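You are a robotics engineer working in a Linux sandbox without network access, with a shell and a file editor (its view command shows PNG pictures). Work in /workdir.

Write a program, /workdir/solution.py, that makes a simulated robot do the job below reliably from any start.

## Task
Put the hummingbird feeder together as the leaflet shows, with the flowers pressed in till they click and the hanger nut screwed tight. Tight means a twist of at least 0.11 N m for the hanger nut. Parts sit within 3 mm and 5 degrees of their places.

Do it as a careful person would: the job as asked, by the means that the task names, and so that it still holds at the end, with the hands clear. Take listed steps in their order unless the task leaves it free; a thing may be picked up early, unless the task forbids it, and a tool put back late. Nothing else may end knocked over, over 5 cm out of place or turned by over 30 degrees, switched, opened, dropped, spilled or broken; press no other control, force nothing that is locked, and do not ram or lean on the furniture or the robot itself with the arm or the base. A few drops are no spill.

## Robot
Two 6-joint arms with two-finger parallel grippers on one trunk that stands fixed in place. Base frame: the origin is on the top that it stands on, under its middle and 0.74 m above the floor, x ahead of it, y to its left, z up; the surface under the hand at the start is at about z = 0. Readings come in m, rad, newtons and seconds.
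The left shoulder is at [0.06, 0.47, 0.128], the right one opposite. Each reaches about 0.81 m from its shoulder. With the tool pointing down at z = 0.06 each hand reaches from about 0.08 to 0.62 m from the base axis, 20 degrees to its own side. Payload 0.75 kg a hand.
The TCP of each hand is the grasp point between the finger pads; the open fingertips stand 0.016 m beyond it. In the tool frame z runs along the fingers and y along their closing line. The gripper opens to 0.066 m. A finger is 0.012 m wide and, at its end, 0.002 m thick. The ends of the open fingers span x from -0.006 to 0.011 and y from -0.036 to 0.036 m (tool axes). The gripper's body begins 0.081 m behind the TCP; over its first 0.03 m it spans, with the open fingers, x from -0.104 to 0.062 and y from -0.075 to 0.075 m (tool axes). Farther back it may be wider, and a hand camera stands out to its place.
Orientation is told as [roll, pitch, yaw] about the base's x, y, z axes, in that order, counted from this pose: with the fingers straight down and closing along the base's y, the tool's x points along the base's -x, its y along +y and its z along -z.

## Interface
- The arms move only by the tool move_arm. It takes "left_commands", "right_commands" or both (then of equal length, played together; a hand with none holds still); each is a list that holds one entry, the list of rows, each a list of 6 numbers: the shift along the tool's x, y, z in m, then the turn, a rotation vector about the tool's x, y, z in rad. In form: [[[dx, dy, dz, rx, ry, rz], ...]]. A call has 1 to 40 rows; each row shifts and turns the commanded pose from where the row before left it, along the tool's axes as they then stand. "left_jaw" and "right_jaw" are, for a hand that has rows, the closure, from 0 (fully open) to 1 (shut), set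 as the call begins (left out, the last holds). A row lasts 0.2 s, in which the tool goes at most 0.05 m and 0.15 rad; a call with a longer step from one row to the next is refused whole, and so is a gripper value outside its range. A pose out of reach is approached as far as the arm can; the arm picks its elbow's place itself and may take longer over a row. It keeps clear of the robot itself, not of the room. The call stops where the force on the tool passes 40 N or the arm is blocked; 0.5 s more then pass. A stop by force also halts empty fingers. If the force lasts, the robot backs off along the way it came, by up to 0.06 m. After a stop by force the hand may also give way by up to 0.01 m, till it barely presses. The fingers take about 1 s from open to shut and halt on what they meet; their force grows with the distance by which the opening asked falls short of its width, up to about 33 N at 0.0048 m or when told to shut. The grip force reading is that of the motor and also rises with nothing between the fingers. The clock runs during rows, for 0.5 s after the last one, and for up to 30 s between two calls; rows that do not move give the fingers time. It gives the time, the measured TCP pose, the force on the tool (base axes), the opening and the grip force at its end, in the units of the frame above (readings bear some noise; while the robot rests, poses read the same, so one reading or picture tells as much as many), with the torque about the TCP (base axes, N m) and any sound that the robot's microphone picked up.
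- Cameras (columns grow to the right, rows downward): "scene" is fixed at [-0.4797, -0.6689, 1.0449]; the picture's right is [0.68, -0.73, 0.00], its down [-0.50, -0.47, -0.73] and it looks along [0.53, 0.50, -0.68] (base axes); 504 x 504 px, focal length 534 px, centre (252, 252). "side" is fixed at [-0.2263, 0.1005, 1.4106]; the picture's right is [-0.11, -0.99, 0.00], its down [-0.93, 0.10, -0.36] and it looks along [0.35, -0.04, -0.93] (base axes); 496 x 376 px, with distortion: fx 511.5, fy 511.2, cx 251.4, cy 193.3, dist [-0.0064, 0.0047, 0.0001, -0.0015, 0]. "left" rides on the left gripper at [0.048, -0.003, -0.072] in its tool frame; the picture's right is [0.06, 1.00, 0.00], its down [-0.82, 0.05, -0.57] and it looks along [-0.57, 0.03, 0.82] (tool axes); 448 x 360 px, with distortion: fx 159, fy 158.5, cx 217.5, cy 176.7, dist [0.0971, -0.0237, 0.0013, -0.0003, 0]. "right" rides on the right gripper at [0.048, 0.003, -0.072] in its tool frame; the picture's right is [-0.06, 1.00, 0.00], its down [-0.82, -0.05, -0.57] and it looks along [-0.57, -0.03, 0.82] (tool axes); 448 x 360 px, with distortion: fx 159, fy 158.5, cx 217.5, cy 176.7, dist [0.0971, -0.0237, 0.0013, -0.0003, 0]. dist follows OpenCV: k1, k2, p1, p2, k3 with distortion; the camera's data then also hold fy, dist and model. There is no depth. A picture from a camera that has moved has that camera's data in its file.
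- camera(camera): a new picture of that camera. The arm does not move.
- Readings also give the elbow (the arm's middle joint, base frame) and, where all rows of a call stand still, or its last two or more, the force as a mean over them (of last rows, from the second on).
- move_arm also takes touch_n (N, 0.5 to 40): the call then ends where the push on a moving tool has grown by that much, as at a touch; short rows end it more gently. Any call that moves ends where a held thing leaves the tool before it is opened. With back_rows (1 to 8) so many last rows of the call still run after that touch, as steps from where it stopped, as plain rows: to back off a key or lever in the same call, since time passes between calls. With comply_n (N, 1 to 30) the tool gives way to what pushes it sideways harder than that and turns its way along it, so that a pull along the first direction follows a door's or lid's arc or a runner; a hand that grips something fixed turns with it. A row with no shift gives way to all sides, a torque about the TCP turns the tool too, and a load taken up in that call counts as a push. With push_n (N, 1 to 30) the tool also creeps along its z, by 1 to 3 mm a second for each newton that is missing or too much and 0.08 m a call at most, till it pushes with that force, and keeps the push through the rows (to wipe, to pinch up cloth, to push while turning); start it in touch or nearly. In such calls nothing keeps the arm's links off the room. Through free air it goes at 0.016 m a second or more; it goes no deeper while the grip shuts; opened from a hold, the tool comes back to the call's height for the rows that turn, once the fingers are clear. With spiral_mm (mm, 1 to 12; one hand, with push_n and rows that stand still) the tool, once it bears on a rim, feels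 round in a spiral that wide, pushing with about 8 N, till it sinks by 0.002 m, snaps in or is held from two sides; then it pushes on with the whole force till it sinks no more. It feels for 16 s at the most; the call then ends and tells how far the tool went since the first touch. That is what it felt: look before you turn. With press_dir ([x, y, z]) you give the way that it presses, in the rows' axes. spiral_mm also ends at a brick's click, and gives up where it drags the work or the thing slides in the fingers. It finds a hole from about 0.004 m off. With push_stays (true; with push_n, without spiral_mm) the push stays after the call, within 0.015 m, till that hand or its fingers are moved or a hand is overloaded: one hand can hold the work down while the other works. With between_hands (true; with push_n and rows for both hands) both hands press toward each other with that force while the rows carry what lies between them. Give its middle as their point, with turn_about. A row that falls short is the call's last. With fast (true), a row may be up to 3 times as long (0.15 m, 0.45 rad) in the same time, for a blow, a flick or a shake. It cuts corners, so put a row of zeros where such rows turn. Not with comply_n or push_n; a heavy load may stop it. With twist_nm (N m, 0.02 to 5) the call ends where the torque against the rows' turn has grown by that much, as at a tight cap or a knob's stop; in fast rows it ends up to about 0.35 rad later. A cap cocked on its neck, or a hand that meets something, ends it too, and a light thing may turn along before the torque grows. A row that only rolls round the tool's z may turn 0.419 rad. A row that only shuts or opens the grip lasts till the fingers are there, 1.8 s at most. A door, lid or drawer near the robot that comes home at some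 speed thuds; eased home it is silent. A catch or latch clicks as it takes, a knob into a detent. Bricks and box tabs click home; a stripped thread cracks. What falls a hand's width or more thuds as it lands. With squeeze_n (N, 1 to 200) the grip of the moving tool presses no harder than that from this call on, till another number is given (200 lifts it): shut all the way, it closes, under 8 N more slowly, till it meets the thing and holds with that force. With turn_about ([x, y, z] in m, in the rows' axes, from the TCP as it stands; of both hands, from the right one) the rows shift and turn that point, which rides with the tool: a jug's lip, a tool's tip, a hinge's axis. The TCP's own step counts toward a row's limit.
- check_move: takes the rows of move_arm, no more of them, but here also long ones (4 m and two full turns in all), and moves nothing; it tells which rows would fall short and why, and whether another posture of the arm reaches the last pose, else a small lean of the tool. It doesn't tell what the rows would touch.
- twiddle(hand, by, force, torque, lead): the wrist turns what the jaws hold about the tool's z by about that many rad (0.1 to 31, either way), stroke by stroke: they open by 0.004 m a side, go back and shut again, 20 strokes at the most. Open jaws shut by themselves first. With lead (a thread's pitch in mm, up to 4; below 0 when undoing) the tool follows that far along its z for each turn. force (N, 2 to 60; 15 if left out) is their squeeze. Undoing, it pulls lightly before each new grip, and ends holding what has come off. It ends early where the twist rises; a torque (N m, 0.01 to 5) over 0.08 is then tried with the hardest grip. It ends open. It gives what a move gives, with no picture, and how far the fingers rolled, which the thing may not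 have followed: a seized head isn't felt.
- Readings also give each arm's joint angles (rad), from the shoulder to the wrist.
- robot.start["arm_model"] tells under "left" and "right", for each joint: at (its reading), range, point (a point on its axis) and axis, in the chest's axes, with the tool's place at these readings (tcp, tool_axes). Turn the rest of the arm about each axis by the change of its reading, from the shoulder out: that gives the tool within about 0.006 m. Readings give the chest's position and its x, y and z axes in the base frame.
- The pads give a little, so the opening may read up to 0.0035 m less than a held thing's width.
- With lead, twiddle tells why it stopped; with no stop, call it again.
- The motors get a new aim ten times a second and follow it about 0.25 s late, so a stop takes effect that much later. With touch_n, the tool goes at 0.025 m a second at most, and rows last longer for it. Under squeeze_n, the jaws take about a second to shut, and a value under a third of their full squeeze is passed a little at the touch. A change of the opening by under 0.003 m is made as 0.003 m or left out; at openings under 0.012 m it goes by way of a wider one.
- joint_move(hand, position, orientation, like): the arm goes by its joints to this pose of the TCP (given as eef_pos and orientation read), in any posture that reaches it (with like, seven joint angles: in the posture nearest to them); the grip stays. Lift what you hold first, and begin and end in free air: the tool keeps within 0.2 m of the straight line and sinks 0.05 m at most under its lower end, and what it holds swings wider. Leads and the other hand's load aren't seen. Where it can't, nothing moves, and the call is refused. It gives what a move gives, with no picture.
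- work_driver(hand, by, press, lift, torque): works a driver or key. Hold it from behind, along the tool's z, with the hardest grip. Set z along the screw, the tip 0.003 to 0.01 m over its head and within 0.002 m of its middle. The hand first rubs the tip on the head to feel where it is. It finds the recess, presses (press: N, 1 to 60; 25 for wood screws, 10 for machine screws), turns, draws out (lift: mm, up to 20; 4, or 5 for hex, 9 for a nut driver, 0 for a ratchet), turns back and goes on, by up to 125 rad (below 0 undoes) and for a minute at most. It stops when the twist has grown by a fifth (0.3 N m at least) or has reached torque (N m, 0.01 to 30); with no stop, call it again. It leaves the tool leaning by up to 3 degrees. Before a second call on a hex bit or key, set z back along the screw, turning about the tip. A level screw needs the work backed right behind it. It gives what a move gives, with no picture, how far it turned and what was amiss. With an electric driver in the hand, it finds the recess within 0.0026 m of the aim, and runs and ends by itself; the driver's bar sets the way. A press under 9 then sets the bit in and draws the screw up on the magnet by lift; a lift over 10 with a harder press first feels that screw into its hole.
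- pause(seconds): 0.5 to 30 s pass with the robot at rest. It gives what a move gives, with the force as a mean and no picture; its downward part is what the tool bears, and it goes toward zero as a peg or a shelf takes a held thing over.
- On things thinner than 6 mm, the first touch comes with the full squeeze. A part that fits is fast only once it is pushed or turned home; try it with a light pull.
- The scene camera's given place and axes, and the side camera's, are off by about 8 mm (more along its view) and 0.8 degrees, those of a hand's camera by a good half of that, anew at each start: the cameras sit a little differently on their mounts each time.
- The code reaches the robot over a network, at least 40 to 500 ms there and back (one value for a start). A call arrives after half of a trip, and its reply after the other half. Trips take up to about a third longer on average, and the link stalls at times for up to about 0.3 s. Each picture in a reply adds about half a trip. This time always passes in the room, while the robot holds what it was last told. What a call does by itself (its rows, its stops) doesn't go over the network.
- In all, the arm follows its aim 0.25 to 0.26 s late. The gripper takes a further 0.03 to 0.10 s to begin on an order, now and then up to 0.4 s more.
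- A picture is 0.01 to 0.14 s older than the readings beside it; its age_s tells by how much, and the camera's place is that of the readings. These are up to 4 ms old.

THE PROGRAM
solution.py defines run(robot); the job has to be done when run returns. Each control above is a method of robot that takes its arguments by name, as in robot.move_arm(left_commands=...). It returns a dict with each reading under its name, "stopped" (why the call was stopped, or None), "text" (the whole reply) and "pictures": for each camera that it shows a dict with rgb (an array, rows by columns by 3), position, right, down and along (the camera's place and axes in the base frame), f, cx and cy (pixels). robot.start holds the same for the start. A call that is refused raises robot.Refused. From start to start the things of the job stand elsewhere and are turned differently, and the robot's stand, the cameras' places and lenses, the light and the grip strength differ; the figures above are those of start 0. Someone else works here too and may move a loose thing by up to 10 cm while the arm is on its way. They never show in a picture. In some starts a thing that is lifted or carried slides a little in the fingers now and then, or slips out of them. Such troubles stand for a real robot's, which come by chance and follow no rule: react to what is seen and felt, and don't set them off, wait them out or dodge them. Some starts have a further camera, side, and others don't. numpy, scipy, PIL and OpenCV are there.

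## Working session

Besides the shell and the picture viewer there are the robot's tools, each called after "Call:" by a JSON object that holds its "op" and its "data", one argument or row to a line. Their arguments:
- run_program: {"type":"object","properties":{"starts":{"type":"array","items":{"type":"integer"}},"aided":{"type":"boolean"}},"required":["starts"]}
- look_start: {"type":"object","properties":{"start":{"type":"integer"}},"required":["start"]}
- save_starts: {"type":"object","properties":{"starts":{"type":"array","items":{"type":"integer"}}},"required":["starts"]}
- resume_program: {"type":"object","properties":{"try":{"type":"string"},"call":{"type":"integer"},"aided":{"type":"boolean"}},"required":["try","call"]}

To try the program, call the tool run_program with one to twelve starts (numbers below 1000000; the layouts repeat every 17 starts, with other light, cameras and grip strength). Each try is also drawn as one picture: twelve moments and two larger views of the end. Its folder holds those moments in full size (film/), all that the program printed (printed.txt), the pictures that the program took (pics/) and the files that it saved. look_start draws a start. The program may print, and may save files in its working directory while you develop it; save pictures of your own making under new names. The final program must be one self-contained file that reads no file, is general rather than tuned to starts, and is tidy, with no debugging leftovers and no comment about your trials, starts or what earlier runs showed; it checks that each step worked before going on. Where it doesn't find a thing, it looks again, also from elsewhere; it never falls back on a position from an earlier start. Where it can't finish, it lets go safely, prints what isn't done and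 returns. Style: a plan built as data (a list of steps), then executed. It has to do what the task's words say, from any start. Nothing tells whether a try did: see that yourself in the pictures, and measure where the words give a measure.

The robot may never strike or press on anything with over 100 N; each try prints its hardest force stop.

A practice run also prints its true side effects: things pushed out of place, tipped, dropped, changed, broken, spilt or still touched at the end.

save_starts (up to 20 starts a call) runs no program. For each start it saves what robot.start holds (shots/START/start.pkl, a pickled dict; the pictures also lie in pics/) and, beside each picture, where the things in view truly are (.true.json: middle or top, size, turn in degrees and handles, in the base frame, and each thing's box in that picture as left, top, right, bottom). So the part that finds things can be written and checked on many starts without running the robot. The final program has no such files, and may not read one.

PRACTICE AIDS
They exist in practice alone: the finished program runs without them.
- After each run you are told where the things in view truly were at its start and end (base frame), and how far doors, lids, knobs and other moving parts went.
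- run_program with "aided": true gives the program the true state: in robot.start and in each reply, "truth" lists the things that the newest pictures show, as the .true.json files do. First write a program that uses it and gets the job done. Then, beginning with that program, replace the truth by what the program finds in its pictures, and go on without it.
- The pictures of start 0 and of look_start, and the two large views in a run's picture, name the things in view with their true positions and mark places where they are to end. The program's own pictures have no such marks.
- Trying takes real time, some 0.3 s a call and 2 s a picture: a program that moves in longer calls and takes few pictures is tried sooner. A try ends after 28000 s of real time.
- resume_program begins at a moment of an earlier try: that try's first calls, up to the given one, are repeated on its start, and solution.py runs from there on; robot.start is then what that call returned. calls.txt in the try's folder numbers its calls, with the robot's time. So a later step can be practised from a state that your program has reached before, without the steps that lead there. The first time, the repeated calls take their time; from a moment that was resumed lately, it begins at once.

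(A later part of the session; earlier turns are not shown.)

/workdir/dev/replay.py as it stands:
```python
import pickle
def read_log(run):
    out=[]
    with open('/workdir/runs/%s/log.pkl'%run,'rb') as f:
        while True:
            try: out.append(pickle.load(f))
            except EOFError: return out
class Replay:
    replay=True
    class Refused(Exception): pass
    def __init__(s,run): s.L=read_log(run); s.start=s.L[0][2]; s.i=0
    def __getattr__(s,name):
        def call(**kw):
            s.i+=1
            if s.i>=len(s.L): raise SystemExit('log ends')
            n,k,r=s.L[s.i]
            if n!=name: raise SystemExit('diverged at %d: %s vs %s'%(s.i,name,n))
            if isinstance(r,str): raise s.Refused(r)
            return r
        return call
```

```bash
cd /workdir/dev; cat src/80_grasps.py src/31_shapes.py; cat exp/rack.py
```

```text
# ---------------------------------------------------------------- choosing grasps

SPINS, LEANS = np.arange(30) * 12 * DEG, np.arange(-30, 30) * 6 * DEG
SKEWS = np.array([0, 12, -12, 24, -24, 40, -40, 65, -65, 90]) * DEG
STAND_OFF, LIFT = 0.045, 0.045
ROD_TOP, THREAD = SHAPES['basin'].height, 0.018
NUT_HOME, PITCH = 0.182, 0.001
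EASY = 2.45
HOPELESS = 2.2  # the distaste at which a posture isn't tried again


@dataclass
class Fit:
    """How a part is gripped and fitted, in m along its axis: the height of the grip, of its seat and of its bore's
    mouth, and how deep it plugs into the part below. In degrees: the hand's leans from that axis, and the tilt at
    which the part is set down halfway when it has to be turned over."""
    grip: float
    width: float
    seat: float = 0.0
    mouth: float = 0.0
    plug: float = 0.0
    leans: tuple = (-56, 48)
    halfway: float = 90


FITS = {
    'basin': Fit(0.187, 0.005),
    'cover': Fit(0.023, 0.056, seat=0.0199, mouth=0.0073, plug=0.0073, leans=(-50, 50)),
    'flower': Fit(0.0222, 0.0255, seat=0.0009, plug=0.012, leans=(-120, 120), halfway=84),
    'tube': Fit(0.062, 0.05, seat=0.0315, plug=0.015),
    'stopper': Fit(0.012, 0.054, seat=0.1092, plug=0.0075, halfway=78),
    'shade': Fit(0.033, 0.0273, seat=0.119, mouth=0.007, leans=(-50, 50)),
    'moat': Fit(0.012, 0.0435, seat=0.16),
    'nut': Fit(0.01, 0.0277, seat=0.1878, plug=0.007, leans=(-1, 1)),
}


def tilt_of(T):
    return angle_between(axis_of(T), UP)


def squared(thing):
    """A loose part's pose, as upright or upside down as it is meant, or else with its y level."""
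    T, tilt = thing.world(), tilt_of(thing.world())
    if np.sin(tilt) > 0.4:
        return pose(pos(T), turn(2, azimuth(axis_of(T))) @ turn(1, tilt))
    return pose(pos(T), swing(axis_of(T), UP * np.sign(np.cos(tilt))) @ rot(T))


def gripping(kind, frames, covered=0.0):
    """The tool's poses, by frame of the part and by lean from its axis; the fingertips stay off what it lies on,
    and above the height up to which it is covered."""
    R = rot(frames)[:, None] @ tool_axes(0, LEANS)
    tools = pose(apply(frames, UP * FITS[kind].grip)[:, None] - R @ (PAD * [kind != 'nut', 1, 1]), R)
    lowest = apply(tools, FINGER_ENDS)[..., 2].min(-1)
    floor = apply(frames, SHAPES[kind].hull)[..., 2].min(-1) + covered
    floor += np.where(floor > 0.01, 0.0028, 0.0015)
    return shifted(tools, UP * np.maximum(floor[:, None] - lowest, 0)[..., None])


def spun(T):
    return T @ pose(R=turn(2, SPINS))


def backed(T, by=STAND_OFF):
    return T @ pose(-UP * by)


def opening_for(kind, play=0.012):
    return min(FITS[kind].width + play, FULL_OPENING)


def widest_opening(space, kind, T):
    """How far the fingers can open for a part on their way to a pose."""
    path = np.array([backed(T, by) for by in (0, 0.015, 0.03)])
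    openings = [opening_for(kind, play) for play in (0.022, 0.017)]
    free = (wide for wide in openings if space.room(path, finger_balls(wide), table=False).min() > 0.004)
    return next(free, opening_for(kind))


def rate(space, tools, heights, opening, usable=True, margin=1.0):
    """How good tool poses are to come down to from these heights and to back out of: up to 3, or -inf if they won't do.
    A camera under the fingers sees the work edge on, which counts against a pose."""
    pitch = np.arctan2(tools[..., 2, 0], -tools[..., 2, 2])
    usable = usable & (np.abs(tools[..., 2, 1]) < 0.35 - 0.2 * margin) & (np.abs(pitch) < (68 - 11 * margin) * DEG)
    merit = np.full(usable.shape, -np.inf)
    T = tools[usable]
    path = np.stack([backed(T), T] + [shifted(T, UP * height) for height in heights], 1)
    q = space.rig.joints_for(path)
    reached = in_range(q, 0.04 * margin - 0.01).all(1) & (np.abs(np.diff(q, axis=1)) < 1.2).all((1, 2))
    reached &= space.rig.distaste(q).max(1) < HOPELESS
    usable[usable], q, path = reached, q[reached], path[reached]
    if len(q):
        body, fingers = space.arm_room(q).min(1), space.room(path, finger_balls(opening), table=False).min(1)
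        ease = ramp(np.minimum(q - JOINT_LOW, JOINT_HIGH - q).min(1), 0, [0.3, 0.3, 0.4, 0.2, 0.5, 0.2]).prod(-1)
        merit[usable] = np.where((body > 0.006 * margin) & (fingers > 0.004 * margin),
                                 ramp(body, 0, 0.02) ** 0.5 + ramp(fingers, 0, 0.014) ** 0.5 + ease ** 0.5, -np.inf)
    return merit - 0.6 * ramp(-pitch, 0, 50 * DEG)


@dataclass
class Seat:
    """Poses in which a part may be let go, how far above them it starts to come down, and what counts against each."""
    frames: np.ndarray
    rise: float
    final: bool = True
    costs: np.ndarray = 0.0

    def rate(self, space, kind, tools, usable=True, margin=1.0):
        heights = np.linspace(0, self.rise, 2 + int(self.rise / 0.035))[1:]
        return rate(space, tools, heights, opening_for(kind), usable, margin)

    def merits(self, world, rig, thing):
        """The merits of putting a part here, by its grasp's spin and lean; the cover keeps its turn to the basin."""
        low, high = np.array(FITS[thing.kind].leans) * DEG
        merit = self.rate(Space(world, rig, [thing], parked=True), thing.kind, gripping(thing.kind, self.frames),
                          (LEANS > low) & (LEANS < high) | (not self.final))
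        period = len(SPINS) // 5 if thing.kind == 'cover' and self.final else 1
        return np.tile(merit.reshape(-1, period, len(LEANS)).max(0), (len(SPINS) // period, 1))


@dataclass
class Shift:
    """A move of the whole feeder, hung from its rod: a shift over the table and a turn."""
    by: np.ndarray
    spin: float
    rise = 0.02

    def motions(self, centre, shares):
        return pose(centre + shares * self.by, turn(2, shares[:, 0] * self.spin)) @ pose(-centre)

    def merits(self, world, rig, basin):
        motions = self.motions(basin.place(), np.linspace(0, 1, 7)[:, None])
        tools = motions[:, None, None] @ gripping('basin', spun(squared(basin)), basin.covered(world))
        smooth = (np.abs(np.diff(rig.joints_for(tools), axis=0)) < 0.9).all((0, -1))
        space = Space(world, rig, basin.with_riders(world), parked=True)
        room = space.room(motions @ basin.world(), filling(basin.shape), table=False)
        free = room.min() > min(room[0] - 0.002, 0.015)
        return rate(space, tools, [self.rise], opening_for('basin'), smooth & free).min(0)


def pick_merits(world, rig, thing, frame):
    """The tool's poses for taking a part that lies in this frame, by spin and lean, and their merits."""
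    tools = gripping(thing.kind, spun(frame), thing.covered(world))
    return tools, rate(Space(world, rig, [thing], parked=True), tools, [LIFT], opening_for(thing.kind))


def best_pick(world, thing, seat):
    """The merit, the hand and the tool's pose that take a part to a seat in one go, if any; near at hand is better.
    With no seat the part is only to be got out of a tight spot, askew if need be."""
    best, middle = (-np.inf, None, None), thing.place()
    for (hand, rig), skew in product(world.rigs.items(), [0] if seat else SKEWS):
        tools, picks = pick_merits(world, rig, thing, pose(middle, turn(2, skew)) @ pose(-middle) @ squared(thing))
        if np.isfinite(picks).any():
            puts = seat.merits(world, rig, thing) if seat else -abs(skew)
            merit = picks + puts - rig.effort(rig.joints_for(backed(tools)))
            if merit.max() > best[0]:
                best = merit.max(), hand, tools[np.unravel_index(merit.argmax(), merit.shape)]
    return best


def free_spots(world, thing, count=10):
    """Roomy places on the table, well apart from each other."""
    P = level_grid([0.1, -0.42], [0.52, 0.43], 0.02, 0.012).reshape(-1, 3)
    space = Space(world, world.rigs['left'], [thing], parked=True)
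    room = np.minimum.reduce([space.gap(P + thing.shape.radius * side, table=False) for side in COMPASS])
    spots = []
    for k in np.argsort(-np.minimum(room, 0.05) + 0.05 * np.linalg.norm(P - [0.25, 0, 0], axis=1)):
        if room[k] > 0.018 and all(np.linalg.norm(P[k] - spot) > 0.07 for spot in spots):
            spots.append(P[k])
    return spots[:count]


def best_stopover(world, thing, seat):
    """The first of the fewest seats on the table by which a part gets upright and into a fitting hand, if any."""
    shape, rigs, ways = thing.shape, world.rigs.values(), [np.eye(3)]
    if not any(np.isfinite(pick_merits(world, rig, thing, squared(thing))[1]).any() for rig in rigs):
        return None
    if tilt_of(thing.world()) > 25 * DEG:
        ways += list(turn(2, SPINS[::5]) @ turn(1, FITS[thing.kind].halfway * DEG))
    stops = [(Seat(spun(shape.resting(spot, R)), LIFT, final=False), shape.resting(spot, shape.settled(R)))
             for spot in free_spots(world, thing) for R in ways]
    picks = np.array([[pick_merits(world, rig, thing, frame)[1].max(0) for rig in rigs]
                      for frame in [squared(thing)] + [s[1] for s in stops]])
    puts = np.array([[end.merits(world, rig, thing).max(0) for rig in rigs] for end in [seat] + [s[0] for s in stops]])
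    hop = (picks[:, None] + puts).max((2, 3)) - 8
    onward = hop[1:, 0]
    for _ in range(2):
        onward = np.maximum(onward, (hop[1:, 1:] + onward).max(1, initial=-np.inf))
    total = hop[0, 1:] + onward
    return stops[total.argmax()][0] if np.isfinite(total).any() else None


def seat_of(world, kind):
    """Where a part goes on the feeder."""
    if kind == 'flower':
        cover = world['cover'].world()
        holes = [cover @ pose(np.r_[hole * MM, FITS[kind].seat]) for hole in fivefold(48)]
        taken = [pos(flower.world()) for flower in world.all_of(kind) if flower.holder is world['cover']]
        free = [T for T in holes if all(np.linalg.norm(pos(T) - p) > 0.02 for p in taken)]
        return Seat(np.concatenate([spun(T) for T in free]), 0.027)
    height = FITS[kind].seat
    return Seat(spun(world['basin'].world() @ pose(UP * height, turn(2, -FIFTH / 4))), ROD_TOP + 0.012 - height)


def seat_under(world, thing):
    """The pose that a held part will have in the seat that it hangs over."""
    frames, T = seat_of(world, thing.kind).frames, thing.world()
    return frames[np.argmin(np.linalg.norm((pos(frames) - pos(T))[:, :2], axis=1) - 0.01 * frames[:, :3, 0] @ T[:3, 0])]


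def rims(kind):
    """The heights over its seat at which a part can catch: the rod's tip and shoulder, and the last rim."""
    fit = FITS[kind]
    rod = [ROD_TOP - fit.mouth - fit.seat - less for less in (0, THREAD) if kind not in ('flower', 'tube', 'nut')]
    return rod + [fit.plug] * (fit.plug > 0)


def seated(thing):
    """Whether a part is down in its seat, by what was felt and seen of it."""
    seat = NUT_HOME if thing.kind == 'nut' else FITS[thing.kind].seat
    if not isinstance(thing.holder, Thing):
        return False
    return abs(pos(thing.local)[2] - seat) < 0.0035 and tilt_of(thing.local) < 6 * DEG


def on_rod(world, thing):
    off_axis = np.linalg.norm((pos(thing.world()) - pos(world['basin'].world()))[:2])
    return off_axis < 0.012 and thing.kind not in ('basin', 'flower')


def landings(world, thing):
    """The holders and the poses on them in which a part that has slipped may have stayed on the feeder."""
    holder = world['cover' if thing.kind == 'flower' else 'basin']
    if thing is holder or np.linalg.norm((thing.place() - holder.place())[:2]) > 0.1:
        return []
    seats = inv(holder.world()) @ seat_of(world, thing.kind).frames[::len(SPINS)]
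    return [(holder, shifted(seat, UP * height)) for seat in seats for height in [0] + rims(thing.kind)[-2:]]


def spare_seat(world, thing):
    """Places on the table for a part that is held: upright, or as it hangs in a hand that points more or less down."""
    shape, spots = thing.shape, free_spots(world, thing, 7)
    ways = [np.eye(3), *tool_axes(0, np.arange(-48, 49, 12) * DEG) @ rot(thing.local)]
    frames = np.array([shape.resting(spot, turn(2, spin) @ R)
                       for R in ways for spot in spots for spin in SPINS[::2]]).reshape(-1, 4, 4)
    tips = apply(frames @ inv(thing.local), FINGER_ENDS)[..., 2].min(-1)
    costs = [4 * angle_between(R[:, 2], shape.settled(R)[:, 2]) + (R[2, 2] < 0.9) for R in ways]
    frames = shifted(frames, UP * np.maximum(0.0015 - tips, 0)[:, None])
    return Seat(frames, LIFT, False, np.repeat(costs, len(frames) // len(ways)))


def view_joints(space, point, far):
    """Free joint angles from which a hand's camera sees a point, at about a distance, over its fingers."""
    rig = space.rig
    R = np.concatenate([tool_axes(SPINS[::2], pitch * DEG) for pitch in (-20, 5, 30)])
    q = rig.joints_for(pose(point - R @ apply(rig.eye(), unit(np.array([0, -0.35, 1])) * far), R))
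    q = q[in_range(q, 0.08)]
    return q[space.clearance(q, finger_balls(FULL_OPENING)) > 0.025]


def best_shift(world, thing, enough):
    """A move of the feeder that makes a part and its seat easy to reach, unless their merit is enough as it stands."""
    basin, at, rigs = world['basin'], world['basin'].local, world.rigs.values()

    def ease(shift):
        basin.local = shift.motions(pos(at), np.ones((1, 1)))[0] @ at
        picks = np.array([pick_merits(world, rig, thing, squared(thing))[1].max() for rig in rigs])
        puts = np.array([seat_of(world, thing.kind).merits(world, rig, thing).max() for rig in rigs])
        basin.local = at
        if not np.isfinite(picks).any():
            return -np.inf
        return (puts - np.clip(2.5 - picks, 0, 0.7) * (thing.kind != 'nut')).max()

    now = ease(Shift(np.zeros(3), 0))
    if now > enough or thing.floor() > 0.018:
        return None
    shifts = [Shift(np.zeros(3), spin * DEG) for spin in (72, -72, 105, -105, 40, -40) if thing.kind == 'flower']
    shifts += [Shift(far * heading(way), 0)
               for far in (0.025, 0.045, 0.07, 0.1, 0.14) for way in np.arange(2, 11) * 30 * DEG]
    best = max(now + 0.2, 0), None
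    for shift in shifts:
        merit = ease(shift)
        if merit > best[0] and best_pick(world, basin, shift)[0] > 3.3:
            best = merit, shift
            if merit > EASY + 0.1 * (thing.kind == 'nut'):
                break
    return best[1]
AXIS = (0, 0)
NUT_BODY = [(0, 0), (13.8, 0), (13.9, 15.6), (12, 18.5), (0, 18.5)]
SHAPES = {
    'basin': Shape(RED, [
        (AXIS, [(0, 0), (66, 0), (67.4, 2.5), (67.7, 27.2), (64, 27), (64, 4), (7.7, 4), (7.7, 20), (5.5, 23),
                (0, 23)], RED),
        (AXIS, hoop(89.8, 17.1, 3.1), RED),
        (AXIS, [(0, 23), (2.8, 23), (2.8, 193.6), (2, 194.8), (0, 194.8)], BRASS)],
        bars=[(*a, 17.2, *b, 17.2, 2.9) for a, b in zip(fivefold(71), fivefold(84))], rests=[0], five=True),
    'cover': Shape(RED, [
        (AXIS, [(3.85, 7.3), (58, 7.3), (58, 0), (63, 0), (63, 7.3), (68.7, 7.3), (68.5, 12.5), (28.1, 13),
                (27.8, 26.6), (26.2, 27), (26.2, 13), (3.85, 13)], RED)],
        marks=[(c, 4.25, 13, HOLE, RED) for c in fivefold(48)] + [(AXIS, 3.85, 13, HOLE, RED)],
        rests=[0, 180], five=True),
    'tube': Shape(CLEAR, [(AXIS, [(22, 0), (24.7, 0), (25.1, 85.2), (22, 85.2)], CLEAR)], rests=[0, 90]),
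    'stopper': Shape(WHITE, [(AXIS, [(3.65, 0), (21.5, 0), (21.5, 7.5), (27, 7.5), (27.05, 17), (3.65, 17)], WHITE)],
                     marks=[(AXIS, 3.65, 17, HOLE, WHITE)], rests=[0, 180]),
    'shade': Shape(GREEN, [
        (AXIS, [(3.65, 7), (12, 7), (12, 15), (75.1, 0.6), (75.1, 3.1), (45, 13.6), (13.6, 21.5), (13.7, 41.1),
                (3.65, 41.1)], GREEN)],
        marks=[(AXIS, 3.65, 41.1, HOLE, GREEN)], rests=[0]),
    'moat': Shape(BLUE, [
        (AXIS, [(3.65, 0), (21.2, 0), (21.9, 19.3), (19, 19.3), (19, 3), (7.4, 3), (7.7, 22.1), (3.65, 22.1)], BLUE)],
        marks=[(AXIS, 3.65, 22.1, HOLE, BLUE)], rests=[0, 90, 180]),
    'flower': Shape(YELLOW, [(c, [(0, 16.4), (5.65, 16.4), (5.78, 24.6), (0, 24.6)], YELLOW) for c in fivefold(8)] + [
        (AXIS, [(0, 0), (2.5, 0), (3.6, 1.8), (3.6, 11.8), (8, 11.8), (8.1, 16.6), (5, 24.5), (0, 24.5)], YELLOW)],
        marks=[(AXIS, 4.7, 25, OUTLINE, WHITE)], rests=[0, 60, 180, 90], five=True),
    'nut': Shape(BRASS, [(AXIS, NUT_BODY, BRASS)], loose=[(0, 18), (7, 20), (10, 27), (7, 35), (0, 37)],
                 rests=[90, 0, 119]),
}
# Off the table the nut mirrors what is round it, so that only its edges tell.
SHINY_NUT = Shape(MIRROR, [(AXIS, NUT_BODY, MIRROR)], marks=[(AXIS, *rim, OUTLINE, MIRROR) for rim in NUT_BODY[2:4]],
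                  loose=[(0, 21), (5, 24), (5, 31), (0, 34)])
PLATE = 0.013
RACK, LEAFLET, LEAFLET_LEAN = (0.056, 0.226, 0.022), (0.193, 0.42, 0.265), 23 * DEG
COLLAR = Shape(RED, [(AXIS, [(26.2, 0), (28.6, 0), (28.6, 27), (26.2, 27)], RED)])

def drop_on_rack(job, thing, along, height, R):
    W = job.world; rack = W.fixtures['rack']
    spot = apply(rack.T, np.array([RANDOM.uniform(-.01, .01), along, 0]))
    seat = Seat(np.array([thing.shape.resting(spot, turn(2, s) @ R, RACK[2] + height) for s in SPINS]), LIFT, False)
    arm, _ = job.grip(thing, seat); job.lift(arm, thing); frame = job.carry(arm, thing, seat)
    arm.line(frame @ inv(thing.local), 0.008); arm.open(opening_for(thing.kind, 0.02))
    W.lose(thing, []); arm.line(backed(arm.tool, 0.08)); arm.wait(4)
    note('DROPPED', thing.kind, true_of(thing)); print('dropped', thing.kind, true_of(thing))
def drops(job):
    W = job.world; fl = sorted(W.all_of('flower'), key=lambda t: t.place()[1] if t.known else 9)
    for thing, along, height, R in ((fl[0], -0.09, 0.004, np.eye(3)), (fl[1], -0.025, 0.006, SHAPES['flower'].rests[1]), (W['moat'], 0.03, 0.006, np.eye(3)), (W['nut'], 0.09, 0.006, SHAPES['nut'].rests[0])):
        if not attempt(job.find, thing) or not attempt(drop_on_rack, job, thing, along, height, R): attempt(job.recover)
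PLAN.insert(2, Step('drops', drops, tries=1, needed=False))
```

```bash
cd /workdir/dev; cp -r src src_055; cat src/45_match.py; cat src/60_space.py | sed -n 1,110p; grep -n "def resting" -A 22 src/30_shapes_core.py
```

```text
class Match:
    """A shape fitted to a picture's edges, from a guess of its pose in the camera's frame and that guess's covariance.

    `x` is the nudge of the guess that fits best; `H` and `g` are the picture's evidence on it in information form.
    `support` is the share of the outline that was found, `view` the share that could be seen at all.
    """

    def __init__(self, picture, shape, guess, prior, others=()):
        self.picture, self.shape, self.guess, self.prior, self.others = picture, shape, guess, prior, others
        self.x, self.H, self.g = np.zeros(6), np.zeros((6, 6)), np.zeros(6)
        self.support = self.spin_support = self.view = self.count = self.swelling = 0
        self.pixel = np.linalg.norm(apply(guess, shape.middle)) / picture.lens.focal[0]

    @property
    def pose(self):
        return nudged(self.guess, self.x)

    def lay_out(self):
        """Picks the edge points that the camera should see; false if they are too few."""
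        T, lens = self.pose, self.picture.lens
        X, side, kind, hue, spun = self.shape.edges(pos(inv(T)), lens.focal[0])
        telling = kind <= HOLE
        if telling.sum() < 6:
            return False
        C = apply(T, X)
        keep = self.picture.free(lens.project(C))
        depth = np.linalg.norm(C, axis=1)
        beside = unit(C + side @ rot(T).T * (1.5 * depth / lens.focal[0])[:, None])
        for other, at in self.others:
            near = keep & (np.linalg.norm(np.cross(beside, apply(at, other.middle)), axis=1) < other.size)
            if near.any():
                hit = other.cast(pos(inv(at)), beside[near] @ rot(at))
                keep[near] = hit > depth[near] - 3 * MM - 3 * self.pixel
                alike = np.isfinite(hit) & ((other.colour == self.shape.colour) | (self.shape.colour == CLEAR))
                kind[near] = np.where(alike & (kind[near] == OUTLINE), STEP, kind[near])
        self.view = keep[telling].mean()
        self.points, self.side, self.kind, self.hue, self.spun = (v[keep] for v in (X, side, kind, hue, spun))
        self.count = (self.kind <= HOLE).sum()
        return self.count >= 8

    def linearise(self):
        T, lens = self.pose, self.picture.lens
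        C, side = apply(T, self.points), self.side @ rot(T).T
        slopes = lens.slopes(C)
        normal = unit((slopes @ np.cross(side, C)[..., None])[:, ::-1, 0] * [1, -1])
        pull = (normal[:, None] @ slopes)[:, 0]
        sign = np.sign((pull * side).sum(1))[:, None]
        self.uv, self.normal = lens.project(C), normal * sign
        self.J = np.c_[pull, np.cross(C - pos(T), pull)] * sign

    def slide(self):
        """Finds the shape's colour by sliding its outline about; gives what is left of the covariance."""
        centre = apply(self.pose, self.shape.middle)
        slope = self.picture.lens.slopes(centre)
        J = np.c_[slope, np.cross(centre - pos(self.pose), slope)]
        S = J @ self.prior @ J.T + np.eye(2)
        reach = min(3.2 * np.sqrt(np.linalg.eigvalsh(S)[1]), 70)
        pick = np.nonzero((self.kind == OUTLINE) & (self.hue == self.shape.colour) & (self.hue != MIRROR))[0]
        if reach < 5 or len(pick) < 8:
            return self.prior
        pick = pick[::len(pick) // 70 + 1]
        step = max(reach / 24, 1)
        shifts = np.dstack(np.meshgrid(*[np.arange(-reach, reach, step)] * 2)).reshape(-1, 2)
        unlikely = (shifts @ np.linalg.inv(S) * shifts).sum(1)
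        shifts, unlikely = shifts[unlikely < 11], unlikely[unlikely < 11]
        colour = cv2.GaussianBlur(self.picture.maps[self.shape.colour], (0, 0), 0.5 * step + 0.3)
        at, across = self.uv[pick] + shifts[:, None], self.normal[pick] * (1 + 0.5 * step)
        score = ((sample(colour, at - across) - sample(colour, at + across)) * self.picture.free(at)).mean(1)
        gain = self.prior @ J.T @ np.linalg.inv(S)
        self.x = gain @ shifts[np.argmax(score - 0.008 * unlikely)]
        return self.prior - gain @ J @ self.prior

    def measure(self, reach):
        self.linearise()
        self.offset, self.clear = self.picture.find_edges(self.uv, self.normal, self.kind, self.hue, reach)
        astray = np.abs(self.offset - np.clip(self.swelling, 0, 0.6) * (self.kind == OUTLINE))
        found = (self.clear > 0.25) & (astray < np.clip(0.7 * MM / self.pixel, 0.9, 1.5))
        self.support = found[self.kind <= HOLE].mean()
        self.spin_support = found[self.spun].sum() / max(self.spun.sum(), 8)

    def solve(self, reach):
        """One robust step; two further unknowns take up the blur's swelling of outlines and holes."""
        A = np.c_[self.J, self.kind == OUTLINE, self.kind == HOLE]
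        target, rest = self.offset + self.J @ self.x, self.offset
        trust = self.clear * np.where(self.kind <= HOLE, 1, 0.5) * min(1, 60 / len(A)) / 0.4 ** 2
        for scale in (reach, 0.4 * reach, 0.25 * reach):
            weight = trust / (1 + (rest / scale) ** 2)
            H, g = A.T @ (A * weight[:, None]) + np.diag([0] * 6 + [16, 8]), A.T @ (weight * target)
            share = H[:6, 6:] @ np.linalg.inv(H[6:, 6:])
            self.H, self.g = H[:6, :6] - share @ H[6:, :6], g[:6] - share @ g[6:]
            self.x = self.prior @ np.linalg.solve(self.H @ self.prior + np.eye(6), self.g)
            swellings = np.linalg.solve(H[6:, 6:], g[6:] - H[6:, :6] @ self.x)
            self.swelling, rest = swellings[0], target - A @ np.r_[self.x, swellings]

    def fit(self):
        if not self.lay_out():
            return self
        self.linearise()
        left = self.slide()
        reach = int(np.clip(2.5 * np.sqrt((self.J @ left * self.J).sum(1).mean()) + 1, 2, 9))
        for k, now in enumerate([r for r in (9, 6, 4, 3) if r <= reach + 1] + [2, 2]):
            if k % 2 == 0 and self.x.any() and not self.lay_out():
                self.support = 0
                return self
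            self.measure(now)
            self.solve(now)
        self.measure(2)
        return self

    def spin(self):
        """The turn about its own axis at which a fivefold shape's features lie best."""
        def score(angle):
            turned = Match(self.picture, self.shape, self.pose @ pose(R=turn(2, angle)), self.prior, self.others)
            if not turned.lay_out():
                return 0
            turned.measure(4)
            return (turned.clear * np.exp(-(turned.offset / 2.5) ** 2))[turned.spun].sum() / max(turned.spun.sum(), 8)

        return max(np.arange(-FIFTH / 2, FIFTH / 2, FIFTH / (16 if self.shape.radius > 0.03 else 6)), key=score)

    def renumber(self, like):
        """Turns the guess of a fivefold shape by as many fifths as bring it nearest to another pose."""
        fifths = np.round(azimuth((inv(self.guess) @ like)[:3, 0]) / FIFTH)
        self.guess = self.guess @ pose(R=turn(2, fifths * FIFTH))

    def filled(self):
        """How well the fitted shape and its colour cover each other, from 0 to 1; a thin loop counts extra."""
        T, lens, shape, looped = self.pose, self.picture.lens, self.shape, len(self.shape.loose) > 0
        centre = apply(T, shape.middle / (1 + looped))
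        reach = min(shape.size * (1 + 0.3 * looped), 1.3 * shape.radius if shape.five else 1)
        steps = np.linspace(-1, 1, 22 + 16 * looped) * reach
        rays = unit(centre + np.dstack(np.meshgrid(steps, steps)).reshape(-1, 2) @ facing(centre)[:, :2].T)
        rays = rays[self.picture.free(lens.project(rays))]
        if not len(rays):
            return 0
        colour = sample(self.picture.maps[shape.colour], lens.project(rays))
        body = np.isfinite(shape.cast(pos(inv(T)), rays @ rot(T)))
        loop, fit = np.zeros(len(rays), bool), 1.0
        if looped:
            beside = np.ones(lens.size[::-1], np.uint8)
            blank(beside, lens, apply(T, shape.hull[shape.hull[:, 2] <= shape.middle[2]]))
            beside = sample(beside, lens.project(rays)) > 0
            off = np.linalg.norm(np.cross(rays, apply(T, UP * shape.loose[:, 1].mean())), axis=1)
            loop = off < shape.loose[:, 0].max() + self.pixel
            lacking, stray = (0.07 - colour[beside & loop]).sum(), colour[beside & ~loop].sum()
            fit -= 0.2 * ramp(lacking, 0, 4) + 0.2 * ramp(stray, 2, 12)
        colour = colour > 0.25
        return fit * min(1.0, 1.25 * (colour & body).sum() / max(body.sum() + 1.5 * (colour & ~body & ~loop).sum(), 1))

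    def judged(self):
        return self.support * self.filled() if self.view > 0.45 else 0

    def blur(self):
        """Covariance of what the shape's model leaves open, however sharp the picture."""
        centre = apply(self.pose, self.shape.middle)
        across = 0.1 * MM + 0.1 * self.pixel
        along = across + 0.003 * np.linalg.norm(centre)
        return spread([across, across, along], 2 * across / self.shape.radius, facing(centre))


# ---------------------------------------------------------------- free space

TIP_Z, FULL_OPENING = 0.016, 0.066
FINGER_ENDS = np.array([[-0.002, 0, TIP_Z], [0.010, 0, TIP_Z]])
HUB, FAR = np.array([-0.02, 0, -0.075]), 0.06
PARKED = np.array([-0.25, -0.75, 1.9, 0.0, 1.5, 0.0])
RANDOM = np.random.default_rng(0)


def block(xs, ys, zs, radius):
    return np.array([(*at, radius) for at in product(xs, ys, zs)]) * MM


BODY = np.concatenate([
    block([-17, 17], np.linspace(-60, 60, 7), [-98], 19), block([44], [-14, 14], [-88, -108], 19),
    block([-45, -68, -88], [-8, 8], [-110, -125], 19), block([0], [0], [-130, -160, -195], 40)])


def finger_balls(opening):
    """Balls (x, y, z, radius) in the tool's frame that fill the wedge-shaped fingers."""
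    balls = []
    for z in (14.5, 10, 5, -1, -8, -16, -25, -36, -48, -61, -73):
        back = 16 - z
        r = 1 + 0.17 * back
        balls += [(x, side * (opening / 2 / MM + r), z, r) for side in (-1, 1)
                  for x in np.linspace(-4 - 0.2 * back + r, 10.5 + 0.26 * back - r, 3)]
    return np.array(balls) * MM


def link_balls(points):
    """Balls along the upper arm and the forearm, in the base frame."""
    share = np.linspace(0, 1, 9)[:, None]
    shoulder, elbow, wrist = (points[..., k:k + 1, :] for k in (1, 2, 3))
    centres = np.concatenate([shoulder + share * (elbow - shoulder), elbow + share * (wrist - elbow)], -2)
    return centres, np.repeat([0.06, 0.04], 9)


def filling(shape):
    """Small balls that fill a part."""
    step = 0.011
    X = np.array(list(product(*[np.arange(-7, 8) * step] * 2, np.arange(0.004, shape.height, step))))
    X = np.r_[X[shape.distance(X) < 0.004], shape.hull[::2]]
    return np.c_[X, np.maximum(-shape.distance(X), 0) - np.maximum(shape.distance(X), 0)]


class Fixture:
    """A box or a wedge that stands on the table and is to be left alone; its front leans back by the given angle."""

    def __init__(self, T, depth, width, height, lean=0.0):
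        self.T, self.half, self.lean = T, np.array([depth, width, height]) / 2, lean

    def distance(self, P):
        X = apply(inv(self.T), P)
        out = np.abs(X - self.half * UP) - self.half
        front = X[..., 2] * np.sin(self.lean) - (X[..., 0] + self.half[0]) * np.cos(self.lean)
        return np.maximum(np.linalg.norm(np.maximum(out, 0), axis=-1) + np.minimum(out.max(-1), 0), front)

    def outline(self):
        X = np.array(list(product(*[np.linspace(-1, 1, 5)] * 2, [0, 1, 2]))) * self.half
        return apply(self.T, np.c_[np.maximum(X[:, 0], X[:, 2] * np.tan(self.lean) - self.half[0]), X[:, 1:]])


class Space:
    """What one arm has to keep clear of."""

    def __init__(self, world, rig, without=(), parked=False):
        self.rig, self.fixtures = rig, list(world.fixtures.values())
        self.bases = [r.shoulder for r in world.rigs.values()]
        self.things = [(t.shape, t.world()) for t in world.known() if not t.rides(rig) and t not in without]
        other = next(r for r in world.rigs.values() if r is not rig)
        points, _, T = other.chain(PARKED * mirror(other.hand) if parked else other.q)
        hand = np.r_[BODY, finger_balls(other.opening)]
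        links, radii = link_balls(points)
        self.other = np.c_[np.r_[links, apply(T, hand[:, :3])], np.r_[radii, hand[:, 3]] + 0.012]

    def gap(self, P, table=True):
        """Distance of points from the nearest obstacle, up to FAR; the table and the cover's plate may be left out."""
        flat = P.reshape(-1, 3)
        gap = np.minimum(flat[:, 2] if table else 1.0, np.minimum(0.76 - flat[:, 0], FAR + 0.06))
        for centre, radius, top in [(np.zeros(3), 0.06, 0.2)] + [(base, 0.105, 0.03) for base in self.bases]:
            gap = np.minimum(gap, np.maximum(np.hypot(*(flat - centre).T[:2]) - radius, flat[:, 2] - top))
        for fixture in self.fixtures:
            gap = np.minimum(gap, fixture.distance(flat))
        for shape, T in self.things:
            near = np.nonzero(((flat - apply(T, shape.middle)) ** 2).sum(1) < (shape.size + GRID_REACH) ** 2)[0]
            X = apply(inv(T), flat[near])
            over_plate = (X[:, 2] > PLATE - 0.002) & (shape is SHAPES['cover'] and T[2, 2] > 0 and not table)
            gap[near] = np.minimum(gap[near], np.where(over_plate, COLLAR.distance(X), shape.distance(X)))
        low, high = self.other[:, :3].min(0) - 0.13, self.other[:, :3].max(0) + 0.13
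        near = np.nonzero(((flat > low) & (flat < high)).all(1))[0]
        if len(near):
            gap[near] = np.minimum(gap[near], (cdist(flat[near], self.other[:, :3]) - self.other[:, 3]).min(1))
        return gap.reshape(P.shape[:-1])

    def room(self, T, balls, table=True):
        """The least gap around some balls that ride on these poses."""
        return np.minimum((self.gap(apply(T, balls[:, :3]), table) - balls[:, 3]).min(-1), FAR)

    def arm_room(self, q):
        """The least gap around the arm and the gripper's body, also to the upper arm and to the robot's posts."""
        points, _, T = self.rig.chain(q)
        links, radii = link_balls(points)
        gripper = apply(T, np.r_[BODY[::3, :3], [[0, 0, 0]]])
        own = np.linalg.norm(gripper[..., None, :] - links[..., None, :7, :], axis=-1) - 0.075
        hub = apply(linkage(self.rig.shoulder, q)[2], HUB)
        posts = [np.linalg.norm(hub - np.r_[foot, 0] - UP * np.minimum(hub[..., 2:], top), axis=-1) - apart
                 for foot, top, apart in ((self.rig.shoulder[:2], 0.06, 0.188), ([-0.02, 0], 0.3, 0.122))]
        around = (self.gap(links[..., 6:, :]) - radii[6:]).min(-1)
        return np.minimum.reduce([self.room(T, BODY), around, own.min((-1, -2)), *posts])

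41:    def resting(self, place, R, floor=0.0):
42-        """The pose in which the part, turned by R, lies on a level floor with its middle over a place."""
43-        return pose(np.r_[place[:2] - (R @ self.middle)[:2], floor - (self.hull @ R[2]).min()], R)
44-
45-    def settled(self, R):
46-        """How the part comes to rest when it is let go on a floor turned by R."""
47-        rest = min(self.rests[:3], key=lambda rest: abs(np.arccos(rest[2, 2]) - angle_between(R[:, 2], UP)))
48-        return swing(R[:, 2], turn(2, azimuth(R[:, 2])) @ rest[:, 2]) @ R
49-
50-    def cast(self, eye, rays):
51-        """Distance along each unit ray from the eye to the surface (inf for a miss)."""
52-        o = eye[:2] - self.centre
53-        nr, nz = self.normal.T
54-        h, dz = (self.normal * self.a).sum(1) - nz * eye[2], rays[:, 2:]
55-        A = nr ** 2 * (1 - dz ** 2) - (nz * dz) ** 2
56-        B = nr ** 2 * (rays[:, :2] @ o.T) + h * nz * dz
57-        D = B * B - A * (nr ** 2 * (o ** 2).sum(1) - h * h)
58-        root = np.sqrt(np.maximum(D, 0))
59-        A = np.where(np.abs(A) < 1e-12, 1e-12, A)
60-        best = np.full(len(rays), np.inf)
61-        for t in ((-B - root) / A, (-B + root) / A):
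62-            r = np.hypot(o[:, 0] + t * rays[:, :1], o[:, 1] + t * rays[:, 1:2]) - self.a[:, 0]
63-            z = eye[2] + t * dz - self.a[:, 1]
```

```bash
cd /workdir/dev; cat sn.py mksnaps.py d.py; cat exp/dbg.py | head -120; ls snaps | head -30
```

```text
"""Perception test bed: worlds as they stood before each look of a run, under the present source."""
import glob,pickle,functools,os
from replay import read_log
G={'__name__':'sol'}
exec(compile(''.join(open(f).read()+'\n' for f in sorted(glob.glob('/workdir/dev/%s/*.py'%os.environ.get('SRC','src'))))+open('/workdir/dev/rec.py').read()+open('/workdir/dev/viz.py').read()+open('/workdir/dev/exp/dbg.py').read().split('def wrap_method')[0],'sol','exec'),G)
globals().update({k:v for k,v in G.items() if not k.startswith('__')})
@functools.lru_cache(1)
def run_data(run):
    L=[x for x in read_log(run) if not isinstance(x[2],str)]
    S={}
    with open('/workdir/runs/%s/snaps.pkl'%run,'rb') as f:
        while True:
            try: S.update(pickle.load(f))
            except EOFError: break
    return L,S
def upgrade(W):
    W.__dict__.setdefault('hints',{k:[] for k in SHAPES})
    for t in W.things:
        t.__dict__.setdefault('known',t.local is not None)
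        for k,v in Thing(t.kind,0).__dict__.items(): t.__dict__.setdefault(k,v)
    for r in W.rigs.values():
        r.shunned=[s for s in r.__dict__.get('shunned',[]) if isinstance(s,tuple)]
    return W
def snap(run,n):
    L,S=run_data(run); hand,blob=S[n]; W=upgrade(thaw(blob,None).world)
    return W,W.rigs[hand],L[n][2]['pictures'][hand],L[n][2].get('truth') or []
def calls(run): return sorted(run_data(run)[1])
def truth_at(run,n): return run_data(run)[0][n][2].get('truth') or []
def runs(pat='0*'): return sorted(p.split('/')[3] for p in glob.glob('/workdir/runs/%s/snaps.pkl'%pat))
def sheet(ims,cols,path='/tmp/a.png'):
    ims=list(ims); ims+=[np.zeros_like(ims[0])]*(-len(ims)%cols)
    cv2.imwrite(path,np.vstack([np.hstack(ims[k:k+cols]) for k in range(0,len(ims),cols)])[...,::-1])
def crop(im,uv,r,k,text=''):
    x,y=np.int32(np.array(uv)*k); im=np.pad(im,((r,r),(r,r),(0,0)))[max(y,0):max(y,0)+2*r,max(x,0):max(x,0)+2*r].copy()
    im=np.pad(im,((0,2*r-im.shape[0]),(0,2*r-im.shape[1]),(0,0)))
    cv2.putText(im,text,(2,12),0,.42,(255,255,255),1,cv2.LINE_AA); return im
from rp import *
import pickle,sys,io,contextlib,types
for run in sys.argv[1:]:
    S={}
    def patch(G):
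        A=G['Arm']; snap=A.snap
        def s(a):
            d=snap(a); S[a.robot.n]=(a.hand,G['freeze'](types.SimpleNamespace(world=a.world))); return d
        A.snap=s
    with contextlib.redirect_stdout(io.StringIO()): replay(run,107 if run=='026_start2' else 330 if run in('027_start6',) else None,patch)
    pickle.dump(S,open('/workdir/runs/%s/snaps.pkl'%run,'wb')); print(run,len(S),flush=True)
"""d.py RUN a b [width]: detail lines between calls a and b, without the dull ones."""
import sys,re
run,a,b=sys.argv[1],int(sys.argv[2]),int(sys.argv[3]); w=int(sys.argv[4]) if len(sys.argv)>4 else 200
pat=sys.argv[5] if len(sys.argv)>5 else ''
for l in open('/workdir/runs/%s/detail.txt'%run):
    m=re.match(r'#(\d+)',l)
    if not m or not a<=int(m.group(1))<=b: continue
    l=re.sub(r",? ?'(stops so far|hardest press)[^']*'",'',l.rstrip()).replace('(the readings are from after the stop); the commanded pose is now the measured one','')
    if l.endswith('None []') or not re.search(pat,l): continue
    print(l[:w])
def mm(v): return np.round(np.asarray(v) * 1e3, 1)
DETAIL = None
def note(*a):
    global DETAIL
    if DETAIL is None: DETAIL = open('detail.txt', 'w') if type(ROBOT.robot).__name__ != 'Replay' else __import__('sys').stdout
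    DETAIL.write('#%d ' % ROBOT.n + ' '.join(str(x) for x in a) + '\n'); DETAIL.flush()
def tell(t):
    T = t.local
    if T is None: return t.kind + ' unknown'
    return '%s@%s p%s tilt %.1f az %.0f spin %.1f sup %s' % (t.kind, getattr(t.holder, 'kind', getattr(t.holder, 'hand', 'table')), mm(pos(T)), tilt_of(t.world()) / DEG, azimuth(axis_of(t.world())) / DEG,
        wrap(azimuth(T[:3, 0]), FIFTH) / DEG, t.match and '%.2f/%.2f' % (t.match.support, t.match.view))
def true_of(t):
    c = [o for o in ROBOT.truth or [] if NAME.get(o['name']) == t.kind]
    if not c or not t.known: return ''
    p = apply(t.world(), UP * t.shape.height / 2); o = min(c, key=lambda o: np.linalg.norm(p - o['centre']))
    return 'TRUE %s foot %s tilt %s' % (mm(o['centre']).astype(int).tolist(), o['foot_top_z'][0], o['tilt'])
def wrap_method(cls, name, after):
    f = getattr(cls, name)
    def g(s, *a, **k):
        r = f(s, *a, **k); after(s, r, *a, **k); return r
    setattr(cls, name, g)
def after_look(a, pic):
    R = a.robot
    if R.file: cv2.imwrite('v%04d_%s.jpg' % (R.n, a.hand), draw(a.world, a.rig, pic)[..., ::-1])
    note('look', a.hand, 'w%.1f' % (a.rig.opening * 1e3), ' '.join('%s%.2f' % (t.kind[:2], t.match.support) for t in a.world.things if t.match), 'MISS', ','.join(t.kind[:2] + '?' * (not t.known) for t in a.world.things if t.misses or not t.known), tell(a.load) + ' ' + true_of(a.load) if a.load else '')
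wrap_method(Arm, 'look', after_look)
wrap_method(Job, 'approach', lambda j, r, t, seat: note('APPROACH', tell(t), true_of(t), r[0].hand, 'pitch %.0f' % (np.arctan2(r[1][2, 0], -r[1][2, 2]) / DEG), 'final', getattr(r[2], 'final', r[2]), 'q', r[0].q.round(2)))
wrap_method(Job, 'leave', lambda j, r, arm, t, *a: note('LEFT', tell(t), true_of(t)))
wrap_method(Job, 'put_down', lambda j, r, arm, t, *a: note('PUT', tell(t), true_of(t)))
wrap_method(Job, 'look_round', lambda j, r: note('SURVEY', compare(j.world, ROBOT.start.get('truth') or []), [t.kind for t in j.world.things if not t.sure], {k: mm(pos(f.T)) for k, f in j.world.fixtures.items()}))
PLAN[0].do = Job.look_round
wrap_method(Job, 'peck', lambda j, r, arm, t, offset, depth: note('  PECK', t.kind, 'aim', mm(offset), 'got', mm(j.over_seat(t) if r is None else r), r is None, 'F', arm.reading('force')))
wrap_method(Job, 'move_feeder', lambda j, r, shift: note('MOVED FEEDER', mm(shift.by), '%.0f' % (shift.spin / DEG), tell(j.world['basin']), true_of(j.world['basin'])))
wrap_method(Job, 'study', lambda j, r, t: note('STUDY', r, tell(t), true_of(t)))
wrap_method(Arm, 'press', lambda a, r, force, point, about=None, aside=None: note('  press %s' % force, r, mm(apply(a.tool, point)), 'F', a.reading('force')))
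_stroke, _roll, ROLLS = Job.stroke, Arm.roll, []
def yaw_of(name): return next((o['yaw'] for o in ROBOT.truth or [] if name in o['name']), np.nan)
class Angle:
    prev, tot = None, 0
    def __call__(s):
        r = yaw_of('nut') - yaw_of('basin')
        if r == r:
            if s.prev is not None: s.tot -= (r - s.prev + 180) % 360 - 180
            s.prev = r
        return int(s.tot)
ANGLE = Angle()
def roll(a, angle):
    v = _roll(a, angle); ROLLS.append('%d:%d/%d(%.0f,%.1f,%.1f)' % (ANGLE(), 1e3 * v, 1e4 * (a.aim[5] - a.q[5]), a.reading('force')[2], 1e3 * pos(a.tool)[2], 1e3 * a.rig.opening)); return v
Arm.roll = roll
def stroke(J, arm, nut):
    try: return _stroke(J, arm, nut)
    finally: note('STROKE', ' '.join(ROLLS), tell(nut), true_of(nut), yaw_of('basin')); ROLLS.clear()
Job.stroke = stroke
_attempt = attempt
def attempt(action, *arguments):
    def act(*a):
        try: action(*a)
        except Setback as e: note('SETBACK', e, [f.name for f in traceback.extract_tb(e.__traceback__)][1:]); print('#%d' % ROBOT.n, end=' '); raise
    return _attempt(act, *arguments)
_carry_out = carry_out
def carry_out(job, step):
    t0, c0 = time.time(), time.process_time(); r = _carry_out(job, step)
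    note('STEP', step.name, r, 't', ROBOT.last.get('time'), 'real %.0f cpu %.0f' % (time.time() - t0, time.process_time() - c0))
    if ROBOT.file: open('cp_%02d.bin' % PLAN.index(step), 'wb').write(freeze(job))
    global JOB; JOB = job
    return r
_run = run
def run(robot):
    global ROBOT
    ROBOT = Recorder(robot); _run(ROBOT); after_run()
def after_run(): pass
def resumed(robot):
    global ROBOT
    ROBOT = robot = Recorder(robot); J = thaw(BLOB, robot)
    return robot, J, J.world
_way_out = way_out
def way_out(space, q, balls):
    note('WAYOUT', space.rig.hand, q.round(2)); return _way_out(space, q, balls)
030_start24_476.bin
030_start32_408.bin
030_start32_527.bin
030_start6_484.bin
```

```bash
cd /workdir/dev; cat rp.py | head -40; (python3 mksnaps.py 055_start200 > /tmp/o1.txt 2>&1 &) ; timeout 550 python3 mksnaps.py 055_start195; cat /tmp/o1.txt
```

```text
"""rp.py RUN: helper: replays a run's own program offline with hooks; use replay(run, n, patch=fn(G))."""
import sys, os, io, contextlib
from replay import *
def replay(run, n=None, patch=None, quiet=True, src=None):
    src=src or open('/workdir/runs/%s/solution.py'%run).read()
    G={'__name__':'sol'}; exec(compile(src,'sol','exec'),G)
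    if quiet: G['print']=lambda *a,**k: None
    if patch: patch(G)
    R=Replay(run)
    if n: R.L=R.L[:n+1]
    try: G['run'](R)
    except BaseException as e:
        tb=e.__traceback__; J=None
        while tb:
            for v in tb.tb_frame.f_locals.values():
                if type(v).__name__=='Job': J=v
            tb=tb.tb_next
        print('stopped:',repr(e),R.i)
        if not isinstance(e,SystemExit):
            import traceback; traceback.print_exc()
        return G,J,R
    return G,None,R
055_start195 86
055_start200 204
```

```bash
cd /workdir/dev; grep -n -E "STEP|SETBACK|DROPPED|APPROACH shade|STUDY shade" ../runs/055_start200/detail.txt | cut -c1-220 | tail -50
```

```text
2:#56 STEP find the parts True t 120.2 real 85 cpu 11
18:#140 STEP put the cover on the basin True t 229.8 real 103 cpu 4
23:#162 DROPPED flower TRUE [204, -320, 29] foot 0.008 tilt 47
29:#174 SETBACK the flower can't be put in its place as it is held ['drop_on_rack', 'carry', 'best_frame']
38:#203 DROPPED moat TRUE [202, -204, 33] foot 0.022 tilt 0
43:#219 DROPPED nut TRUE [203, -148, 36] foot 0.019 tilt 90
44:#219 STEP drops True t 383.2 real 134 cpu 24
56:#251 STEP press in flower 1 of 5 True t 430.9 real 62 cpu 6
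68:#287 STEP press in flower 2 of 5 True t 485.0 real 62 cpu 6
79:#318 STEP press in flower 3 of 5 True t 534.6 real 56 cpu 4
97:#374 STEP press in flower 4 of 5 True t 623.4 real 111 cpu 7
115:#437 STEP press in flower 5 of 5 True t 732.5 real 106 cpu 15
124:#481 STEP put the tube into the collar True t 793.4 real 67 cpu 3
135:#531 STEP put the stopper into the tube True t 862.3 real 114 cpu 2
137:#537 APPROACH shade@table p[ 373.  -287.7   -0.4] tilt 0.1 az -36 spin -18.5 sup 1.00/0.79 TRUE [375, -288, 21] foot 0.0 tilt 0 right pitch 36 final True q [ 0.12 -0.04  2.29  0.83  0.83  1.35]
140:#546 SETBACK the right arm didn't get through: stopped in row 10 (right hand): the held thing left the tool; the commanded pose is now the measured one ['<lambda>', 'stack', 'bring', 'carry', 'sight', 'travel']
157:#597 APPROACH shade@table p[ 289.4 -203.7   -0.6] tilt 0.0 az -76 spin 28.5 sup None TRUE [294, -217, 41] foot -0.006 tilt 16 right pitch 42 final True q [ 1.34 -0.05  2.41 -1.03  0.83 -1.13]
161:#613 SETBACK the shade wasn't gripped ['<lambda>', 'stack', 'bring', 'grip']
181:#672 SETBACK the shade isn't to be seen ['<lambda>', 'stack', 'bring', 'find']
206:#746 SETBACK the shade isn't to be seen ['<lambda>', 'stack', 'bring', 'grip', 'g', 'approach', 'find']
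231:#820 SETBACK the shade isn't to be seen ['<lambda>', 'stack', 'bring', 'grip', 'g', 'approach', 'find']
250:#876 APPROACH shade@table p[ 277.1 -198.1   -0.6] tilt 0.0 az 41 spin -1.4 sup None TRUE [289, -192, 41] foot -0.005 tilt 16 right pitch 12 final True q [ 1.03  0.15  1.89 -0.19  1.21 -0.96]
253:#885 SETBACK the right hand met something ['<lambda>', 'stack', 'bring', 'grip', 'settle', 'correct']
265:#924 APPROACH shade@table p[ 275.8 -198.2   -0.6] tilt 0.0 az 148 spin 6.6 sup None TRUE [285, -200, 41] foot -0.005 tilt 16 left pitch 42 final True q [-1.37  0.79  1.06  0.48  0.66  2.48]
267:#941 SETBACK the shade wasn't gripped ['<lambda>', 'stack', 'bring', 'grip']
275:#966 APPROACH shade@table p[ 281.5 -201.4   -0.6] tilt 0.0 az -6 spin 11.1 sup 0.50/0.79 TRUE [289, -194, 33] foot -0.002 tilt 10 right pitch 42 final True q [ 1.45  0.24  2.08 -0.85  1.24 -0.84]
277:#977 SETBACK the shade wasn't gripped ['<lambda>', 'stack', 'bring', 'grip']
278:#977 STEP put the rain shade on False t 1713.4 real 680 cpu 71
```

```bash
cd /workdir/dev; diff -rq src src_055; sed -n 138,162p ../runs/055_start200/detail.txt | cut -c1-200; ls ../runs/055_start200/*.pkl
```

```text
#545 look right w26.2 ba0.77 sh0.99 nu0.90 MISS mo shade@right p[-20.8  -0.   45.8] tilt 0.3 az 116 spin 22.6 sup 0.99/0.70 TRUE [376, -288, 51] foot 0.03 tilt 1
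#546   t=896.9 move_arm stopped in row 10 (right hand): the held thing left the tool; the commanded pose is now the measured one ['stopped in row 10 (right hand): the held thing left the tool; the com
#546 SETBACK the right arm didn't get through: stopped in row 10 (right hand): the held thing left the tool; the commanded pose is now the measured one ['<lambda>', 'stack', 'bring', 'carry', 'sight',
#552 look right w38.8 ba0.76 sh0.56 fl0.90 fl0.89 nu1.00 MISS mo 
#555 look right w49.0 ba0.77 co0.61 fl0.90 fl0.62 nu0.72 MISS sh,mo 
#558 look right w49.0 ba0.73 co0.66 fl0.94 fl0.93 fl0.88 nu0.97 MISS sh,mo 
#561 look right w49.0 ba0.64 co0.83 fl0.90 fl0.96 nu0.91 MISS sh,mo 
#564 look right w49.0 ba0.67 fl0.57 fl0.96 fl0.72 nu0.82 MISS sh,mo 
#567 look right w49.0 ba0.64 co0.81 st0.78 fl0.92 fl0.98 fl0.86 nu0.77 MISS sh,mo 
#570 look right w49.0 ba0.74 co0.84 st0.85 fl0.80 fl0.84 fl0.95 fl0.76 nu0.83 MISS sh,mo 
#573 look right w49.0 ba0.78 sh0.55 nu0.95 MISS mo 
#576 look right w49.0 ba0.73 fl0.97 MISS sh,mo 
#579 look right w49.0 ba0.71 co0.56 fl0.98 fl0.90 fl0.95 nu1.00 MISS sh,mo 
#582 look right w49.0 ba0.71 co0.56 nu0.79 MISS sh,mo 
#585 look right w49.0 ba0.63 co0.76 tu0.64 fl0.86 fl0.98 nu0.82 MISS sh,mo 
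#588 look right w49.0 ba0.61 co0.85 st0.82 fl0.96 fl0.98 fl0.86 nu0.77 MISS sh,mo 
#591 look right w49.0 ba0.75 co0.84 st0.86 fl0.83 fl0.83 fl0.96 fl0.78 nu0.88 MISS sh,mo 
#594 look right w49.0 ba0.76 sh0.61 nu0.91 MISS mo 
#597 look right w49.0 ba0.77 co0.54 fl0.68 fl1.00 fl0.93 MISS sh,mo 
#597 APPROACH shade@table p[ 289.4 -203.7   -0.6] tilt 0.0 az -76 spin 28.5 sup None TRUE [294, -217, 41] foot -0.006 tilt 16 right pitch 42 final True q [ 1.34 -0.05  2.41 -1.03  0.83 -1.13]
#605   t=994.6 move_arm stopped in row 5 (right hand): the force on the tool passed its limit at 40 N (the readings are from after the stop); the commanded pose is now the measured one ['stopped in ro
#610   t=999.1 move_arm stopped in row 1 (right hand): the force on the tool passed its limit at 49 N (the readings are from after the stop); the commanded pose is now the measured one ['stopped in ro
#613 look right w46.5 ba0.73 fl0.85 fl0.92 fl0.94 fl0.74 nu0.85 MISS sh,mo 
#613 SETBACK the shade wasn't gripped ['<lambda>', 'stack', 'bring', 'grip']
#617 look right w46.5 ba0.77 co0.74 fl0.88 fl0.96 fl0.98 fl0.94 nu0.90 MISS sh,mo 
../runs/055_start200/log.pkl
../runs/055_start200/snaps.pkl
```

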